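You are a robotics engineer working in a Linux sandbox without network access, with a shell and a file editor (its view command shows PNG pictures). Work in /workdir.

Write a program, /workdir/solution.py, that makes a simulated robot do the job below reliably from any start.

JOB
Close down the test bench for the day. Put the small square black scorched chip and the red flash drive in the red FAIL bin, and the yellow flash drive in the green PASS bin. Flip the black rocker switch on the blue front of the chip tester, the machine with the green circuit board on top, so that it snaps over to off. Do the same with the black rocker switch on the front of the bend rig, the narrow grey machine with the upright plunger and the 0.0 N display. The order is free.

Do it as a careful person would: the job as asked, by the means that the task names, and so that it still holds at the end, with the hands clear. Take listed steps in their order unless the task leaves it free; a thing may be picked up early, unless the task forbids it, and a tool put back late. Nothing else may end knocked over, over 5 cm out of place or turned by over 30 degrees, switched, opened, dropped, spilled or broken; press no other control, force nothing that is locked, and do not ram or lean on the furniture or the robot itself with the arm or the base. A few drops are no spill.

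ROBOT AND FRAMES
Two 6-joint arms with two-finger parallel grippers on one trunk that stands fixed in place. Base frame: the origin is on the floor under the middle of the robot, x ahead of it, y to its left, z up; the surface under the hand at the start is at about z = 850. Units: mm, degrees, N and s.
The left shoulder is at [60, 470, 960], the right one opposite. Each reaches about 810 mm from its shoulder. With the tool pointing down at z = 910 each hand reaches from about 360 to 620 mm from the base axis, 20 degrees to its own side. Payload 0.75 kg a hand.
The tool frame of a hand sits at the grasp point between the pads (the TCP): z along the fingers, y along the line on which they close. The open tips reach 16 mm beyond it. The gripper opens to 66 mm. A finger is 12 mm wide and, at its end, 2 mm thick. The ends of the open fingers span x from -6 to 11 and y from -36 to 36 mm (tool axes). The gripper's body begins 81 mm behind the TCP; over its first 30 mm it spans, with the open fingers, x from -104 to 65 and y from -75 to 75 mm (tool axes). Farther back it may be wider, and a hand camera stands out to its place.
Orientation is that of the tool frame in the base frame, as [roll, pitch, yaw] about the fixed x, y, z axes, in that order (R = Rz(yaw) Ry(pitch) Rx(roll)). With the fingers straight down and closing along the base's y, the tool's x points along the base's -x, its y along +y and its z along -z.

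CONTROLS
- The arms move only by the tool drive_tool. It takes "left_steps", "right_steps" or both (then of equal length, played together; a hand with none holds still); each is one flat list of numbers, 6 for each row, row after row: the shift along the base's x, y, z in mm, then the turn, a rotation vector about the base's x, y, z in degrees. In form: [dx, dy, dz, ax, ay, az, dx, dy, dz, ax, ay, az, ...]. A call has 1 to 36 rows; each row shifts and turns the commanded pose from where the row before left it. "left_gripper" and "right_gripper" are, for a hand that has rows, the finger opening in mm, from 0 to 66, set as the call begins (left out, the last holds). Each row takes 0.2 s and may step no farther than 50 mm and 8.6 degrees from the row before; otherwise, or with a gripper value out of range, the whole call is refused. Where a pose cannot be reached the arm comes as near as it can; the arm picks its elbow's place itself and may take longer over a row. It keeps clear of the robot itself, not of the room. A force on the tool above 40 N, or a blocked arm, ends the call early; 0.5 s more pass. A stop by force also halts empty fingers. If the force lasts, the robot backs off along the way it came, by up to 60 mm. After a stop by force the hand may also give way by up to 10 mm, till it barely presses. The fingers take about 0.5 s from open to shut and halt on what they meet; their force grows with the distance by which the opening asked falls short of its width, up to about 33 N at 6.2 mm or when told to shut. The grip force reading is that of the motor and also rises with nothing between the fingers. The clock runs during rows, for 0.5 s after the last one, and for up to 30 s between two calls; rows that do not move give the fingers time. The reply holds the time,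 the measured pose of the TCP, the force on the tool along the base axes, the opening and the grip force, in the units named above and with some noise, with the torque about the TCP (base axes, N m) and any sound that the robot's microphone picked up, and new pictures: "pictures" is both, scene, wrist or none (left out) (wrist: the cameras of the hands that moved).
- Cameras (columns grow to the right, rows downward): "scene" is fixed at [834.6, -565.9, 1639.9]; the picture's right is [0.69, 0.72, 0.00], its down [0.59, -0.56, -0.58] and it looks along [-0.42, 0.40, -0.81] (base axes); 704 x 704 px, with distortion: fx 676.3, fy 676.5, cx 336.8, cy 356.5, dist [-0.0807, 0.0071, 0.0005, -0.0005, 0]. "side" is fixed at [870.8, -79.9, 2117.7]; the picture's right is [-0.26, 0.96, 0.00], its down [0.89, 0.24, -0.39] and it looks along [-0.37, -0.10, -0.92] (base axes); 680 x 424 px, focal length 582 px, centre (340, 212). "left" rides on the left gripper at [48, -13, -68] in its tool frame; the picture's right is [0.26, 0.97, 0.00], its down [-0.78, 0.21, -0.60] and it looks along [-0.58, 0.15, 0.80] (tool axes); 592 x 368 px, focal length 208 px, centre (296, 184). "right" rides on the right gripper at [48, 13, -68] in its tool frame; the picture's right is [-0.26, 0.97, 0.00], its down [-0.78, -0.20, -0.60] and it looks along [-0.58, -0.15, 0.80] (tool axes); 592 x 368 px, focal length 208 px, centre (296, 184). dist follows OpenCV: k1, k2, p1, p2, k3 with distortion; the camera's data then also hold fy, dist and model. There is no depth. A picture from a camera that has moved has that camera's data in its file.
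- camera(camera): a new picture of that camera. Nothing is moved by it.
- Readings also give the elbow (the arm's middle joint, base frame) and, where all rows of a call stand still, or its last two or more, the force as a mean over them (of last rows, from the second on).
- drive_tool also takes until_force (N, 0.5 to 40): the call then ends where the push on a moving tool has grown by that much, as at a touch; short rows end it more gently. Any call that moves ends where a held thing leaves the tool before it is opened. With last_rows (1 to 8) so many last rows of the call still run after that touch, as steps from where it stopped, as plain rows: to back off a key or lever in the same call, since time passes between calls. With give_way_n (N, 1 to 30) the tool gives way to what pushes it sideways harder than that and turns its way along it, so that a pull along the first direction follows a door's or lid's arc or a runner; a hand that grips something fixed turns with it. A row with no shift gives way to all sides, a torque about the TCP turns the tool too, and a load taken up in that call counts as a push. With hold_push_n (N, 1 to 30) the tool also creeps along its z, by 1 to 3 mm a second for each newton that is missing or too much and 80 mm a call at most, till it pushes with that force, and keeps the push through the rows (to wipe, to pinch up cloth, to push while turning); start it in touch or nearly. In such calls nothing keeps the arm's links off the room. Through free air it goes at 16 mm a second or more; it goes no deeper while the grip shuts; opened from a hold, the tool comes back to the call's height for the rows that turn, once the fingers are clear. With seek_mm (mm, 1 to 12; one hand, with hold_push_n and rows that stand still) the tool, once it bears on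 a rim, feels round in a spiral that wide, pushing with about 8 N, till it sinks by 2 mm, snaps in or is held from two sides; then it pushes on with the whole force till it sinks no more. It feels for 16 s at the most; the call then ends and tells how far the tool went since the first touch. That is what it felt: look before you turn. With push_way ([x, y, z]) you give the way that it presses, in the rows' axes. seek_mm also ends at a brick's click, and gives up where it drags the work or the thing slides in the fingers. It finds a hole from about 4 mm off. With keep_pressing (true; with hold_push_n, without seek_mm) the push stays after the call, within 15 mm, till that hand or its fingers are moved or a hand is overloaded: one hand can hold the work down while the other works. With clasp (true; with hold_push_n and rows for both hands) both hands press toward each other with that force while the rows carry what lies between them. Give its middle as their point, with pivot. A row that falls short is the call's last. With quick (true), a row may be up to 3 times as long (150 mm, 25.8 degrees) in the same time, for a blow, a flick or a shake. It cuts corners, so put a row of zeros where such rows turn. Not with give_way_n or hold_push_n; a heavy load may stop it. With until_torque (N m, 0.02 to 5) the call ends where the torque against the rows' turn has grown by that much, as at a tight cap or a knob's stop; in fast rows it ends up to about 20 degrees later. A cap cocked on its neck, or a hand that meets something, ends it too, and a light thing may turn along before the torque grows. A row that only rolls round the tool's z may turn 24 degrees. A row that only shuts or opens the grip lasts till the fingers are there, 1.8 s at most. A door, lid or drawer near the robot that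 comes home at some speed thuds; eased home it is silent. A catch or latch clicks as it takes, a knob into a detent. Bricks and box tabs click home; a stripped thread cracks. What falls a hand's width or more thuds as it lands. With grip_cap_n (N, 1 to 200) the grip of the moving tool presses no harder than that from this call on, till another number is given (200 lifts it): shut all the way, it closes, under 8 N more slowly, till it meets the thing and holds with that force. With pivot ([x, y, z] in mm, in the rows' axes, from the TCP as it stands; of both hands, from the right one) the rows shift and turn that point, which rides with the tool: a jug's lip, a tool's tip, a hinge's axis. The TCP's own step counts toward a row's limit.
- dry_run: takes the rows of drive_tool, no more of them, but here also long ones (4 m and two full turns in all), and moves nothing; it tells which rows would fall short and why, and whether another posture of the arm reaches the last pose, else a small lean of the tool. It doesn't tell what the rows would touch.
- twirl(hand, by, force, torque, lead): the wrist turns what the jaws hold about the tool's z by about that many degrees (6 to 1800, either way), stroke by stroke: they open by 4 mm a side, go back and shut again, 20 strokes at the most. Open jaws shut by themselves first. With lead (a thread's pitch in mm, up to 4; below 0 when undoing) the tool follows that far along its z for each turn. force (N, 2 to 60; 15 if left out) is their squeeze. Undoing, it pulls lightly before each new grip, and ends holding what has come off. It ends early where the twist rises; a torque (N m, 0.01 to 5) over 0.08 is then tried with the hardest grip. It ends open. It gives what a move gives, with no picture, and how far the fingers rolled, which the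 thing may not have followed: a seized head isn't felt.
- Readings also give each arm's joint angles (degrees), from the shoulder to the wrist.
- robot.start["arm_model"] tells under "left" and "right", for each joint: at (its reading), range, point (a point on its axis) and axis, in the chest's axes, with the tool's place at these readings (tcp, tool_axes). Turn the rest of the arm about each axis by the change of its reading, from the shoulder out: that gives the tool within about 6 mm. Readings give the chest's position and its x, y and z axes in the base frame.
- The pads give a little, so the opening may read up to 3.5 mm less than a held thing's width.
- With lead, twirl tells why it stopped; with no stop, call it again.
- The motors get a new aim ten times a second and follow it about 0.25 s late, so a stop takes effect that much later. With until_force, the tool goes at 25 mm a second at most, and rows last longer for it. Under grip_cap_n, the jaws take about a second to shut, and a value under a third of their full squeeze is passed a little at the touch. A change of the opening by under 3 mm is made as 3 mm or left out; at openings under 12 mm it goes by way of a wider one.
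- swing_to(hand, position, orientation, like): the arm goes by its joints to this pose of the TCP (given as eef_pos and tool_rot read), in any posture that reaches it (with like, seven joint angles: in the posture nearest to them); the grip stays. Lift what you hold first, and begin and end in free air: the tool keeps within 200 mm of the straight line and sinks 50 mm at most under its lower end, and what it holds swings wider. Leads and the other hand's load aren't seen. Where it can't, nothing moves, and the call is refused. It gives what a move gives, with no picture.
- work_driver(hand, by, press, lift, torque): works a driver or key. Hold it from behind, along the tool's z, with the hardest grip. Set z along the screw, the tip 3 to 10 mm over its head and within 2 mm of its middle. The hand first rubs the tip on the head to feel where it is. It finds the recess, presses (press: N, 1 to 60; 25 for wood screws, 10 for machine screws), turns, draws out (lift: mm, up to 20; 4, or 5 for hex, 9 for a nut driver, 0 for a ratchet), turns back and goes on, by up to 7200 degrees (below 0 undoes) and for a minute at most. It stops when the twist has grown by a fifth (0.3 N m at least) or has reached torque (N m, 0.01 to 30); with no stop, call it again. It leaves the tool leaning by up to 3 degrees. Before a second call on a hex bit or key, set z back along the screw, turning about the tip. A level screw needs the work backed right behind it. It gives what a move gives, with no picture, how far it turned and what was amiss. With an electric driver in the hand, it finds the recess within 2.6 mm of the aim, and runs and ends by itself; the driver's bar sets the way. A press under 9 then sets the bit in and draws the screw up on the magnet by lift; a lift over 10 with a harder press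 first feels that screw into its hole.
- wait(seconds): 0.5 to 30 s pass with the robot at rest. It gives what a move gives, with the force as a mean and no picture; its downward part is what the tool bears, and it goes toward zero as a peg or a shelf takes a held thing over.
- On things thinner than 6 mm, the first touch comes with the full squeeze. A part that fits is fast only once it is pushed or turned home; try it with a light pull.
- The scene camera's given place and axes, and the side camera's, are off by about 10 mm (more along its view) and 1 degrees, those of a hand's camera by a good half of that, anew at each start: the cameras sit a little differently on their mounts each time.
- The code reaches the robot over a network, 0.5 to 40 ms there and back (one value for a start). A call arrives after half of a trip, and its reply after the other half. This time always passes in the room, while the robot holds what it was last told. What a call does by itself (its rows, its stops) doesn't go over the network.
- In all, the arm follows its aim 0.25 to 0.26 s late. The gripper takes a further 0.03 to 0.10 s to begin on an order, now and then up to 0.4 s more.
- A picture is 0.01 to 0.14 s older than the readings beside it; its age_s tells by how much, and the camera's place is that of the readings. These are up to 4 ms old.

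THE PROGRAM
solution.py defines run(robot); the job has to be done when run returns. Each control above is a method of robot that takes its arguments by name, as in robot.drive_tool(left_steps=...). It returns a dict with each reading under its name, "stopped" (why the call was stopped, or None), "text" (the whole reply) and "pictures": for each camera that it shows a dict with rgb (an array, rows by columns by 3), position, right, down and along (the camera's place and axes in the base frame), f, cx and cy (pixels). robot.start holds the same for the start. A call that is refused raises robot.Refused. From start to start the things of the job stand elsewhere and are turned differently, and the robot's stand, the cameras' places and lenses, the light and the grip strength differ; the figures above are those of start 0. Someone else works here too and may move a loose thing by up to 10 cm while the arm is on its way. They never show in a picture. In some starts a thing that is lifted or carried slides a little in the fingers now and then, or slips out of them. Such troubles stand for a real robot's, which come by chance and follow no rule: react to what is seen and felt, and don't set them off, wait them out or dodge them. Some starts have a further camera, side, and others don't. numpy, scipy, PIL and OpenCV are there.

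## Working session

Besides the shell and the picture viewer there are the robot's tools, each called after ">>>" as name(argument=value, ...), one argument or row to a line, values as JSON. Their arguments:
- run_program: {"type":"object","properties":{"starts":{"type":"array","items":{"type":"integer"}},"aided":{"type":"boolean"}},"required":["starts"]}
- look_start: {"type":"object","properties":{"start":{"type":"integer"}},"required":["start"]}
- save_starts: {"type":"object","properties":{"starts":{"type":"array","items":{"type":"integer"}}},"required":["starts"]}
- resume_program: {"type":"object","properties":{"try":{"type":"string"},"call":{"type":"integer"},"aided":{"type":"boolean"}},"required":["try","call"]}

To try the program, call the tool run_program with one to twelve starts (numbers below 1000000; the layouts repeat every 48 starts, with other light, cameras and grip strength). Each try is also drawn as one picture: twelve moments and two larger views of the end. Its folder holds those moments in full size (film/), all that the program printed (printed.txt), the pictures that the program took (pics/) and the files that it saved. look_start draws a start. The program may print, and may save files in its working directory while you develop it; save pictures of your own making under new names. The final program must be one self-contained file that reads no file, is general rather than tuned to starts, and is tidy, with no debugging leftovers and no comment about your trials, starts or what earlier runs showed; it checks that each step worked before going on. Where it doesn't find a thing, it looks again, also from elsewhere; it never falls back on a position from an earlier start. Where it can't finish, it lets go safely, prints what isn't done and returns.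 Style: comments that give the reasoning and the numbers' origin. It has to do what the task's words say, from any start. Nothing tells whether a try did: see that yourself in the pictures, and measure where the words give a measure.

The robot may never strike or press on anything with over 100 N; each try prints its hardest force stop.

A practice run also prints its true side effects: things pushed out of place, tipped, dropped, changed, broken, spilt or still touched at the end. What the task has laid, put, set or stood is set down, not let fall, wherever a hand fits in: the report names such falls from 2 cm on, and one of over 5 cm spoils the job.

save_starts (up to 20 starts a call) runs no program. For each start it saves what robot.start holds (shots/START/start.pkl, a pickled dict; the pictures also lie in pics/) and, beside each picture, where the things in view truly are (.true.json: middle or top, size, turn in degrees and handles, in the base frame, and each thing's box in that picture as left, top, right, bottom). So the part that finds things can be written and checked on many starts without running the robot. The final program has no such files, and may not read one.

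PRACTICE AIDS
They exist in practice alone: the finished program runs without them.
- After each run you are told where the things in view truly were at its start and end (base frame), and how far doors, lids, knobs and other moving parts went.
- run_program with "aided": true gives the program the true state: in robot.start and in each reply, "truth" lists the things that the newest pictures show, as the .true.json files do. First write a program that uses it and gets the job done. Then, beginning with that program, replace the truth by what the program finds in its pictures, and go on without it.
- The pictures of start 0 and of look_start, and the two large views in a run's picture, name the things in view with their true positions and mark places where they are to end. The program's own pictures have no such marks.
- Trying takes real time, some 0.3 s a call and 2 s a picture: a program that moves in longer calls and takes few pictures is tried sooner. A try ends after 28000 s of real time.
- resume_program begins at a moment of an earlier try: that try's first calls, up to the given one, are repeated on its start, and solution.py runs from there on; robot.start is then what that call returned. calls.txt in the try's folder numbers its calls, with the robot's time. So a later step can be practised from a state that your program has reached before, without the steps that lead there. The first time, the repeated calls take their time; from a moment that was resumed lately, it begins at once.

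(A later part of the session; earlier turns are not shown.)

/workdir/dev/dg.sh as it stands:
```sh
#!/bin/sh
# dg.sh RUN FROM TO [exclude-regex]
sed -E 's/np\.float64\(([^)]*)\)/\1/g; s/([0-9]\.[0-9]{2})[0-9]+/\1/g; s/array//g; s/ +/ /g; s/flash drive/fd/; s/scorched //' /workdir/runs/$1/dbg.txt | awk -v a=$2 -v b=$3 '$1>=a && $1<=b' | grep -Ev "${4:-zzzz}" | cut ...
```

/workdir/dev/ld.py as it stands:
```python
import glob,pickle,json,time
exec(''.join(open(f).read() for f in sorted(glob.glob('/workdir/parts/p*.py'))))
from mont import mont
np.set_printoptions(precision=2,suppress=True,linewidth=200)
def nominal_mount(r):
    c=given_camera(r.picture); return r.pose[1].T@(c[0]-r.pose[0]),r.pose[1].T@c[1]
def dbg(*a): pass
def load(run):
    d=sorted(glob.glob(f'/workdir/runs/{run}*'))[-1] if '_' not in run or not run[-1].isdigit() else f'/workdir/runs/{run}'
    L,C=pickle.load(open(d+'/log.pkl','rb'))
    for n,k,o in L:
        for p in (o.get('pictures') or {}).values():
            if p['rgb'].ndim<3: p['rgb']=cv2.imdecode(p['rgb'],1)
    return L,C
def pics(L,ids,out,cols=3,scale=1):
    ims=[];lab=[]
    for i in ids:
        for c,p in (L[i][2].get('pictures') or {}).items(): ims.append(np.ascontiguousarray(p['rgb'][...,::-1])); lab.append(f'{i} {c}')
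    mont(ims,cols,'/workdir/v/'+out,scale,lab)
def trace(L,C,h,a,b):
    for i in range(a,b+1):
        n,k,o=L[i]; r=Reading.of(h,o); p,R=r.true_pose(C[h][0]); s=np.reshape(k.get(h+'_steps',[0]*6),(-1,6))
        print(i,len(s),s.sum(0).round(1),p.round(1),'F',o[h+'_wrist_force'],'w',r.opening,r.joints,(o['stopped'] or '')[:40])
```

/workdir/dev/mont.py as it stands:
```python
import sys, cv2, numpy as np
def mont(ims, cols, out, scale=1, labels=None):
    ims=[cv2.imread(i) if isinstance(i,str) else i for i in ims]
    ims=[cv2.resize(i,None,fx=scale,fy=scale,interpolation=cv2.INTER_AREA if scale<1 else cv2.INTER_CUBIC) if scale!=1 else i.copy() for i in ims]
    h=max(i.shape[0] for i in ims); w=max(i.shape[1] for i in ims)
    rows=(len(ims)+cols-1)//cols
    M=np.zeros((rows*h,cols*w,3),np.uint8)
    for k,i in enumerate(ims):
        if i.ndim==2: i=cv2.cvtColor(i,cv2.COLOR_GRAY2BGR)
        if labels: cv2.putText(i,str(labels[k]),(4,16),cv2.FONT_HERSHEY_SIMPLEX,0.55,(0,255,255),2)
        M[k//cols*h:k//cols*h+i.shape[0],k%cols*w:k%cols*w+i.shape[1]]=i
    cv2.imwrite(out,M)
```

>>> run_program(
  starts=[15,16,17,18],
  aided=true,
)

```text
start 15: the program ran to its end; ended at 550 s after 374 calls; force stops 0; side effects: stick a tipped; stick a was dropped, not set down; wear stick was dropped, not set down; flash drive was let fall 8 cm into its place; flash drive was let fall 7 cm into its place; picture: runs/018_start15/film.png
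truly, at the start (base frame, mm): chip tester power switch middle [740.0, -159.0, 888.0], turned to 7.0 degrees (shut -7.0, open 7.0); bend rig power switch middle [764.0, -391.0, 883.0], turned to 7.0 degrees (shut -7.0, open 7.0); flash drive middle [444.0, -228.0, 855.0], turned 11.0 degrees; fail bin middle [405.0, -475.0, 875.0], turned -99.0 degrees; flash drive middle [523.0, -255.0, 855.0], turned 68.0 degrees; pass bin middle [542.0, -114.0, 875.0], turned -67.0 degrees; scorched chip middle [617.0, -241.0, 852.0], turned 99.0 degrees; log book middle [631.0, 205.0, 874.0], turned -82.0 degrees; log book middle [630.0, 205.0, 858.0], turned -82.0 degrees; test board middle [596.0, -372.0, 852.0], turned -81.0 degrees
truly, at the end (base frame, mm): chip tester power switch middle [740.0, -159.0, 888.0], turned to -7.0 degrees (shut -7.0, open 7.0); bend rig power switch middle [764.0, -391.0, 883.0], turned to -7.0 degrees (shut -7.0, open 7.0); flash drive middle [464.0, -337.0, 859.0], turned 54.0 degrees; fail bin middle [405.0, -475.0, 875.0], turned -99.0 degrees; flash drive middle [522.0, -123.0, 858.0], turned -159.0 degrees; pass bin middle [553.0, -115.0, 875.0], turned -67.0 degrees; scorched chip middle [393.0, -476.0, 855.0], turned 163.0 degrees; flash module middle [591.0, -518.0, 851.0], turned -79.0 degrees; test board middle [596.0, -372.0, 852.0], turned -81.0 degrees; memory card middle [606.0, -617.0, 852.0], turned -74.0 degrees; flash module middle [645.0, -508.0, 851.0], turned -90.0 degrees; log book middle [631.0, 205.0, 874.0], turned -82.0 degrees; test board middle [701.0, -366.0, 852.0], turned -88.0 degrees; log book middle [630.0, 205.0, 858.0], turned -82.0 degrees; memory module middle [717.0, -526.0, 852.0], turned -82.0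 degrees; cleanroom wiper middle [631.0, -731.0, 853.0], its own corners [[570.0, -686.0, 851.0], [569.0, -692.0, 851.0], [574.0, -693.0, 852.0], [580.0, -688.0, 854.0]], 30% lying open
truly, parts that move: chip tester power switch turns from -7 (shut) to 7 (open) degrees: 7 at the start, -7 to 7 on the way, -7 at the end; bend rig power switch turns from -7 (shut) to 7 (open) degrees: 7 at the start, -7 to 7 on the way, -7 at the end; bend rig zero button slides from 0 (shut) to 2 (open) mm: -0 at the start, -0 to -0 on the way, -0 at the end; bend rig ram slides from 0 (shut) to 20 (open) mm: -0 at the start, -0 to -0 on the way, -0 at the end; chip tester start button slides from 0 (shut) to 2 (open) mm: -0 at the start, -0 to -0 on the way, -0 at the end; chip tester test dial turns from -30 (shut) to 30 (open) degrees: -30 at the start, -30 to -30 on the way, -30 at the end; chip tester socket lid turns from 0 (shut) to 105 (open) degrees: -0 at the start, -0 to -0 on the way, -0 at the end
DROP yellow flash drive 0.7
Setback: the yellow flash drive left the fingers.
DROP scorched chip 0.3
Setback: the scorched chip left the fingers.
DROP red flash drive 0.3
Setback: the red flash drive left the fingers.
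Setback: the red flash drive is not where it was thought to be.
Setback: the red flash drive is not where it was thought to be.
Setback: the red flash drive is not to be seen.
Setback: the red flash drive is not where it was thought to be.
Setback: the red flash drive is not to be seen.
Setback: the red flash drive is not where it was thought to be.
Setback: the red flash drive is not to be seen.
Setback: the red flash drive is not where it was thought to be.
Setback: the red flash drive is not to be seen.
Setback: the red flash drive is not where it was thought to be.
Setback: the red flash drive is not to be seen.
Setback: the red flash drive is not where it was thought to be.
Setback: the red flash drive is not to be seen.
Setback: the red flash drive is not where it was thought to be.
Setback: the red flash drive is not to be seen.
Setback: the red flash drive is not where it was thought to be.
Setback: the red flash drive is not to be seen.
Setback: the red flash drive is not where it was thought to be.
Setback: the red flash drive is not to be seen.
Not done: the red flash drive is not seen in the FAIL bin.

start 16: the program ran to its end; ended at 804 s after 477 calls; force stops 0; side effects: stick a tipped; wear stick was dropped, not set down; stick a was dropped, not set down; flash drive was let fall 7 cm into its place; flash drive was let fall 8 cm into its place; picture: runs/018_start16/film.png
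truly, at the start (base frame, mm): chip tester power switch middle [761.0, -154.0, 888.0], turned to 7.0 degrees (shut -7.0, open 7.0); bend rig power switch middle [737.0, -386.0, 883.0], turned to 7.0 degrees (shut -7.0, open 7.0); flash drive middle [357.0, -200.0, 855.0], turned -83.0 degrees; fail bin middle [368.0, -339.0, 875.0], turned -122.0 degrees; flash drive middle [613.0, -164.0, 855.0], turned 17.0 degrees; pass bin middle [423.0, -18.0, 875.0], turned 134.0 degrees; scorched chip middle [604.0, -219.0, 852.0], turned -29.0 degrees; flash module middle [554.0, -477.0, 851.0], turned -91.0 degrees; test board middle [589.0, -335.0, 852.0], turned -93.0 degrees; flash module middle [609.0, -478.0, 851.0], turned -102.0 degrees; memory card middle [548.0, -577.0, 852.0], turned -86.0 degrees; test bench drives drawer middle [399.0, -94.0, 667.0], slid to 0.0 (shut 0.0, open 380.0); test board middle [693.0, -351.0, 852.0], turned -100.0 degrees; memory module middle [676.0, -510.0, 852.0], turned -94.0 degrees; bend rig zero button middle [744.0, -345.0, 894.0], slid to -0.0 (shut 0.0, open 2.0); cleanroom wiper middle [539.0, -692.0, 853.0], its own corners [[487.0, -636.0, 851.0], [485.0, -641.0, 851.0], [490.0, -643.0, 852.0], [497.0, -640.0, 854.0]], 30% lying open
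truly, at the end (base frame, mm): chip tester power switch middle [761.0, -154.0, 888.0], turned to -7.0 degrees (shut -7.0, open 7.0); bend rig power switch middle [737.0, -386.0, 883.0], turned to -7.0 degrees (shut -7.0, open 7.0); flash drive middle [351.0, -318.0, 858.0], turned -170.0 degrees; fail bin middle [368.0, -339.0, 875.0], turned -122.0 degrees; flash drive middle [463.0, -80.0, 855.0], turned 69.0 degrees; pass bin middle [423.0, -18.0, 875.0], turned 134.0 degrees; scorched chip middle [399.0, -362.0, 855.0], turned 59.0 degrees; flash module middle [554.0, -477.0, 851.0], turned -91.0 degrees; memory card middle [548.0, -577.0, 852.0], turned -86.0 degrees; flash module middle [609.0, -478.0, 851.0], turned -102.0 degrees; test board middle [589.0, -335.0, 852.0], turned -93.0 degrees; cleanroom wiper middle [539.0, -692.0, 853.0], its own corners [[487.0, -636.0, 851.0], [485.0, -641.0, 851.0], [490.0, -643.0, 852.0], [497.0, -640.0, 854.0]], 30% lying open; memory module middle [676.0, -510.0, 852.0], turned -94.0 degrees; test board middle [693.0, -351.0, 852.0], turned -100.0 degrees; desiccator door middle [744.0, -675.0, 1114.0], turned to 0.0 degrees (shut 0.0, open 105.0); bend rig zero button middle [744.0, -345.0, 894.0], slid to -0.0 (shut 0.0, open 2.0)
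truly, parts that move: chip tester power switch turns from -7 (shut) to 7 (open) degrees: 7 at the start, -7 to 7 on the way, -7 at the end; bend rig power switch turns from -7 (shut) to 7 (open) degrees: 7 at the start, -7 to 7 on the way, -7 at the end; test bench drives drawer slides from 0 (shut) to 380 (open) mm: 0 at the start, 0 to 0 on the way, 0 at the end; bend rig zero button slides from 0 (shut) to 2 (open) mm: -0 at the start, -0 to -0 on the way, -0 at the end; desiccator door turns from 0 (shut) to 105 (open) degrees: 0 at the start, 0 to 0 on the way, 0 at the end; bend rig ram slides from 0 (shut) to 20 (open) mm: -0 at the start, -0 to -0 on the way, -0 at the end; chip tester start button slides from 0 (shut) to 2 (open) mm: -0 at the start, -0 to -0 on the way, -0 at the end; chip tester test dial turns from -30 (shut) to 30 (open) degrees: -30 at the start, -30 to -30 on the way, -30 at the end
DROP yellow flash drive 0.7
Setback: the yellow flash drive left the fingers.
Setback: the right hand has no room to take the yellow flash drive.
Setback: the right hand has no room to take the yellow flash drive.
Setback: the right hand has no room to take the yellow flash drive.
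Setback: the right hand has no room to take the yellow flash drive.
Setback: the right hand has no room to take the yellow flash drive.
Setback: the right hand has no room to take the yellow flash drive.
Setback: the right hand has no room to take the yellow flash drive.
Setback: the right hand has no room to take the yellow flash drive.
Setback: the right hand has no room to take the yellow flash drive.
DROP scorched chip 0.3
Setback: the scorched chip left the fingers.
DROP red flash drive 1.0
Setback: the red flash drive left the fingers.
Setback: the right hand has no room to take the yellow flash drive.
Setback: the right hand has no room to take the yellow flash drive.
Setback: the right hand has no room to take the yellow flash drive.
Setback: the right hand has no room to take the yellow flash drive.
Setback: the right hand has no room to take the yellow flash drive.
Setback: the right hand has no room to take the yellow flash drive.
Setback: the right hand has no room to take the yellow flash drive.
Setback: the right hand has no room to take the yellow flash drive.
Setback: the right hand has no room to take the yellow flash drive.
Setback: the right hand has no room to take the yellow flash drive.
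Setback: the red flash drive is not where it was thought to be.
Setback: the red flash drive is not to be seen.
Setback: the red flash drive is not where it was thought to be.
Setback: the red flash drive is not where it was thought to be.
Setback: the red flash drive is not where it was thought to be.
Setback: the red flash drive is not where it was thought to be.
Setback: the red flash drive is not where it was thought to be.
Setback: the red flash drive is not to be seen.
Setback: the red flash drive is not where it was thought to be.
Setback: the red flash drive is not where it was thought to be.
Not done: the yellow flash drive is not seen in the PASS bin; the red flash drive is not seen in the FAIL bin.

start 17: the program ran to its end; ended at 561 s after 359 calls; force stops 0; side effects: wear stick tipped; wear stick was dropped, not set down; flash drive was let fall 7 cm into its place; picture: runs/018_start17/film.png
truly, at the start (base frame, mm): chip tester power switch middle [711.0, -146.0, 888.0], turned to 7.0 degrees (shut -7.0, open 7.0); bend rig power switch middle [721.0, -379.0, 883.0], turned to 7.0 degrees (shut -7.0, open 7.0); flash drive middle [292.0, -126.0, 855.0], turned 27.0 degrees; fail bin middle [344.0, -436.0, 875.0], turned -80.0 degrees; flash drive middle [506.0, -153.0, 855.0], turned -152.0 degrees; pass bin middle [311.0, -6.0, 875.0], turned -77.0 degrees; scorched chip middle [585.0, -219.0, 852.0], turned 100.0 degrees; test board middle [560.0, -351.0, 852.0], turned -84.0 degrees; flash module middle [546.0, -497.0, 851.0], turned -82.0 degrees; flash module middle [601.0, -489.0, 851.0], turned -93.0 degrees; memory card middle [556.0, -596.0, 852.0], turned -77.0 degrees; test board middle [665.0, -351.0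, 852.0], turned -91.0 degrees; bend rig zero button middle [722.0, -338.0, 894.0], slid to -0.0 (shut 0.0, open 2.0); memory module middle [672.0, -511.0, 852.0], turned -85.0 degrees; chip tester test dial middle [700.0, -37.0, 894.0], turned to -30.0 degrees (shut -30.0, open 30.0); log book middle [623.0, 223.0, 874.0], turned -86.0 degrees
truly, at the end (base frame, mm): chip tester power switch middle [711.0, -146.0, 888.0], turned to -7.0 degrees (shut -7.0, open 7.0); bend rig power switch middle [721.0, -379.0, 883.0], turned to -7.0 degrees (shut -7.0, open 7.0); flash drive middle [357.0, -438.0, 858.0], turned -53.0 degrees; fail bin middle [344.0, -436.0, 875.0], turned -80.0 degrees; flash drive middle [267.0, -17.0, 862.0], turned -68.0 degrees; pass bin middle [311.0, -6.0, 875.0], turned -77.0 degrees; scorched chip middle [314.0, -443.0, 855.0], turned -81.0 degrees; flash module middle [546.0, -497.0, 851.0], turned -82.0 degrees; memory card middle [556.0, -596.0, 852.0], turned -77.0 degrees; test board middle [560.0, -351.0, 852.0], turned -84.0 degrees; flash module middle [601.0, -489.0, 851.0], turned -93.0 degrees; cleanroom wiper middle [570.0, -711.0, 853.0], its own corners [[511.0, -663.0, 851.0], [509.0, -669.0, 851.0], [514.0, -670.0, 852.0], [521.0, -666.0, 854.0]], 30% lying open; memory module middle [672.0, -511.0, 852.0], turned -85.0 degrees; test board middle [665.0, -351.0, 852.0], turned -91.0 degrees; log book middle [623.0, 223.0, 874.0], turned -86.0 degrees; log book middle [622.0, 223.0, 858.0], turned -85.0 degrees
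truly, parts that move: chip tester power switch turns from -7 (shut) to 7 (open) degrees: 7 at the start, -7 to 7 on the way, -7 at the end; bend rig power switch turns from -7 (shut) to 7 (open) degrees: 7 at the start, -7 to 7 on the way, -7 at the end; bend rig zero button slides from 0 (shut) to 2 (open) mm: -0 at the start, -0 to -0 on the way, -0 at the end; chip tester test dial turns from -30 (shut) to 30 (open) degrees: -30 at the start, -30 to -30 on the way, -30 at the end; bend rig ram slides from 0 (shut) to 20 (open) mm: -0 at the start, -0 to -0 on the way, -0 at the end; chip tester start button slides from 0 (shut) to 2 (open) mm: -0 at the start, -0 to -0 on the way, -0 at the end; desiccator door turns from 0 (shut) to 105 (open) degrees: 0 at the start, 0 to 0 on the way, 0 at the end; chip tester socket lid turns from 0 (shut) to 105 (open) degrees: -0 at the start, -0 to -0 on the way, -0 at the end
DROP yellow flash drive 0.85
Setback: the yellow flash drive left the fingers.
Setback: the right hand has no room to take the yellow flash drive.
Setback: the right hand has no room to take the yellow flash drive.
Setback: the right hand has no room to take the yellow flash drive.
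Setback: the right hand has no room to take the yellow flash drive.
Setback: the right hand has no room to take the yellow flash drive.
Setback: the right hand has no room to take the yellow flash drive.
Setback: the right hand has no room to take the yellow flash drive.
Setback: the right hand has no room to take the yellow flash drive.
Setback: the right hand has no room to take the yellow flash drive.
DROP scorched chip 0.7
Setback: the scorched chip left the fingers.
DROP red flash drive 0.5
Setback: the red flash drive left the fingers.
Setback: the right hand has no room to take the yellow flash drive.
Setback: the right hand has no room to take the yellow flash drive.
Setback: the right hand has no room to take the yellow flash drive.
Setback: the right hand has no room to take the yellow flash drive.
Setback: the right hand has no room to take the yellow flash drive.
Setback: the right hand has no room to take the yellow flash drive.
Setback: the right hand has no room to take the yellow flash drive.
Setback: the right hand has no room to take the yellow flash drive.
Setback: the right hand has no room to take the yellow flash drive.
Setback: the right hand has no room to take the yellow flash drive.
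Not done: the yellow flash drive is not seen in the PASS bin.

start 18: the program ran to its end; ended at 1215 s after 680 calls; force stops 0; side effects: wear stick tipped; wear stick was dropped, not set down; chip d was dropped, not set down; flash drive was let fall 8 cm into its place; scorched chip was let fall 8 cm into its place; picture: runs/018_start18/film.png
truly, at the start (base frame, mm): chip tester power switch middle [723.0, -253.0, 888.0], turned to 7.0 degrees (shut -7.0, open 7.0); bend rig power switch middle [708.0, -485.0, 883.0], turned to 7.0 degrees (shut -7.0, open 7.0); flash drive middle [254.0, -354.0, 855.0], turned 8.0 degrees; fail bin middle [334.0, -558.0, 875.0], turned 73.0 degrees; flash drive middle [460.0, -293.0, 855.0], turned 179.0 degrees; pass bin middle [318.0, -112.0, 875.0], turned -77.0 degrees; scorched chip middle [558.0, -321.0, 852.0], turned -30.0 degrees; test board middle [523.0, -447.0, 852.0], turned -91.0 degrees; flash module middle [493.0, -591.0, 851.0], turned -89.0 degrees; flash module middle [548.0, -589.0, 851.0], turned -100.0 degrees; test board middle [627.0, -459.0, 852.0], turned -98.0 degrees; memory card middle [492.0, -691.0, 852.0], turned -84.0 degrees; test bench drives drawer middle [359.0, -206.0, 667.0], slid to 0.0 (shut 0.0, open 380.0); plastic tweezers middle [673.0, -307.0, 854.0], turned -86.0 degrees; memory module middle [617.0, -619.0, 852.0], turned -92.0 degrees; bend rig zero button middle [713.0, -444.0, 894.0], slid to -0.0 (shut 0.0, open 2.0)
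truly, at the end (base frame, mm): chip tester power switch middle [723.0, -253.0, 888.0], turned to -7.0 degrees (shut -7.0, open 7.0); bend rig power switch middle [708.0, -485.0, 883.0], turned to -7.0 degrees (shut -7.0, open 7.0); flash drive middle [321.0, -566.0, 858.0], turned -139.0 degrees; fail bin middle [339.0, -562.0, 875.0], turned 73.0 degrees; flash drive middle [319.0, -109.0, 858.0], turned -124.0 degrees; pass bin middle [318.0, -112.0, 875.0], turned -77.0 degrees; scorched chip middle [370.0, -573.0, 855.0], turned -17.0 degrees; test board middle [523.0, -447.0, 852.0], turned -91.0 degrees; flash module middle [493.0, -591.0, 851.0], turned -89.0 degrees; flash module middle [548.0, -589.0, 851.0], turned -100.0 degrees; memory card middle [492.0, -691.0, 852.0], turned -84.0 degrees; test board middle [627.0, -459.0, 852.0], turned -98.0 degrees; memory module middle [617.0, -619.0, 852.0], turned -92.0 degrees; bend rig zero button middle [713.0, -444.0, 894.0], slid to -0.0 (shut 0.0, open 2.0); plastic tweezers middle [673.0, -307.0, 854.0], turned -86.0 degrees; cleanroom wiper middle [521.0, -798.0, 853.0], its own corners [[467.0, -744.0, 851.0], [465.0, -749.0, 851.0], [470.0, -751.0, 852.0], [477.0, -748.0, 854.0]], 30% lying open
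truly, parts that move: chip tester power switch turns from -7 (shut) to 7 (open) degrees: 7 at the start, -7 to 7 on the way, -7 at the end; bend rig power switch turns from -7 (shut) to 7 (open) degrees: 7 at the start, -7 to 7 on the way, -7 at the end; test bench drives drawer slides from 0 (shut) to 380 (open) mm: 0 at the start, 0 to 0 on the way, 0 at the end; bend rig zero button slides from 0 (shut) to 2 (open) mm: -0 at the start, -0 to -0 on the way, -0 at the end; bend rig ram slides from 0 (shut) to 20 (open) mm: -0 at the start, -0 to -0 on the way, -0 at the end; chip tester start button slides from 0 (shut) to 2 (open) mm: -0 at the start, -0 to -0 on the way, -0 at the end; chip tester test dial turns from -30 (shut) to 30 (open) degrees: -30 at the start, -30 to -30 on the way, -30 at the end; chip tester socket lid turns from 0 (shut) to 105 (open) degrees: -0 at the start, -0 to -0 on the way, -0 at the end
DROP yellow flash drive 1.0
Setback: the yellow flash drive left the fingers.
Setback: the yellow flash drive is not where it was thought to be.
Setback: the yellow flash drive is not where it was thought to be.
Setback: the yellow flash drive is not to be seen.
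Setback: the yellow flash drive is not where it was thought to be.
Setback: the yellow flash drive is not to be seen.
Setback: the yellow flash drive is not to be seen.
Setback: the yellow flash drive is not where it was thought to be.
Setback: the yellow flash drive is not to be seen.
Setback: the yellow flash drive is not to be seen.
DROP scorched chip 1.0
Setback: the scorched chip left the fingers.
DROP red flash drive 0.7
Setback: the red flash drive left the fingers.
Setback: the yellow flash drive is not where it was thought to be.
Setback: the yellow flash drive is not to be seen.
Setback: the yellow flash drive is not where it was thought to be.
Setback: the yellow flash drive is not to be seen.
Setback: the yellow flash drive is not to be seen.
Setback: the yellow flash drive is not to be seen.
Setback: the yellow flash drive is not to be seen.
Setback: the yellow flash drive is not where it was thought to be.
Setback: the yellow flash drive is not to be seen.
Setback: the yellow flash drive is not where it was thought to be.
Not done: the yellow flash drive is not seen in the PASS bin.
```

```bash
cd /workdir/dev; cat > t_x.py <<'E'
from ld import *
ims=[];lab=[]
for s in (15,16,17,18):
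    run=f'018_start{s}'; L,C=load(run)
    for l in open(f'/workdir/runs/{run}/dbg.txt'):
        if 'left the fingers' in l:
            i=int(l.split()[0]); ids=[j for j in range(i,i+12) if L[j][2].get('pictures')][:2]
            j=ids[-1] if s==15 and 'red' in l else ids[0]
            p=list(L[j][2]['pictures'].values())[0]
            ims.append(cv2.resize(np.ascontiguousarray(p['rgb'][150:310,200:380,::-1]),None,fx=1.7,fy=1.7,interpolation=cv2.INTER_CUBIC)); lab.append(f'{s}:{j} {l.split()[4]}')
mont(ims,3,'/workdir/v/a.png',1,lab)
E
python3 t_x.py
```

```text
(no output)
```

View /workdir/v/a.png

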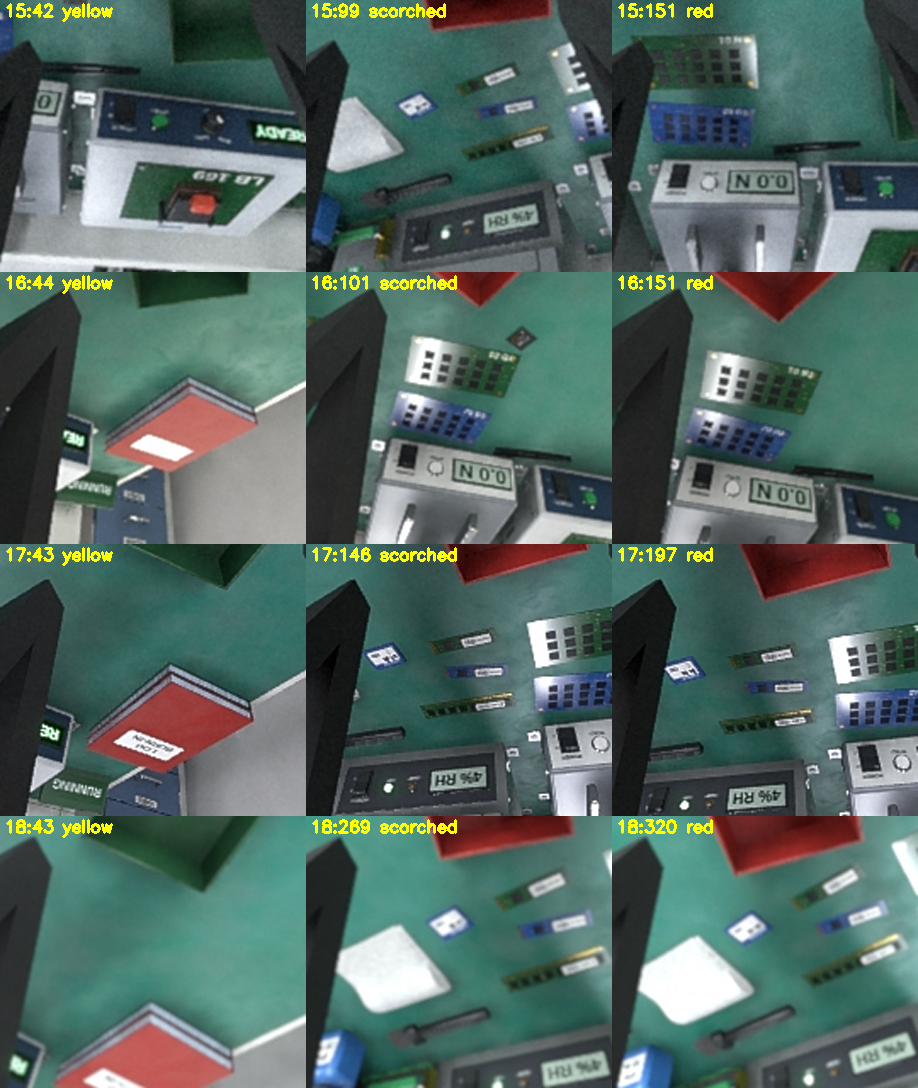

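```bash
cd /workdir/dev && sed -i 's/150:310,200:380/30:190,215:395/' t_x.py && python3 t_x.py; sh dg.sh 018_start15 147 160 'see (yel|PASS|FAIL|chip)';  sh dg.sh 018_start18 41 50 'see (red|PASS|FAIL|chip)'; sh dg.sh 018_start16 149 152 'see (yel|PASS|FAIL|chip)'
```

```text
147 >>> Setback: the red fd left the fingers.
147 choice right 1.92 (25.66, 1000.0)
151 see red fd [ 463.1 -349.4] 56 0.44 None
153 see red fd [ 461.3 -348.2] 61 0.4 None
153 >>> Setback: the red fd is not where it was thought to be.
156 locate red fd [(([ 463.7, -356.3]), 0.69), (([ 468.2, -434.9]), 0.33)]
156 choice right 3.89 (27.58, 1000.0)
160 see red fd [ 463.2 -349.3] 60 0.41 None
41 >>> Setback: the yellow fd left the fingers.
43 see yellow fd [313.9 -99.4] 54 0.57 None
45 see yellow fd [ 296.8 -122.3] 53 0.4 PASS bin
45 >>> Setback: the yellow fd is not where it was thought to be.
149 >>> Setback: the red fd left the fingers.
151 see red fd [ 475.4 -422.4] 29 0.38 None
```

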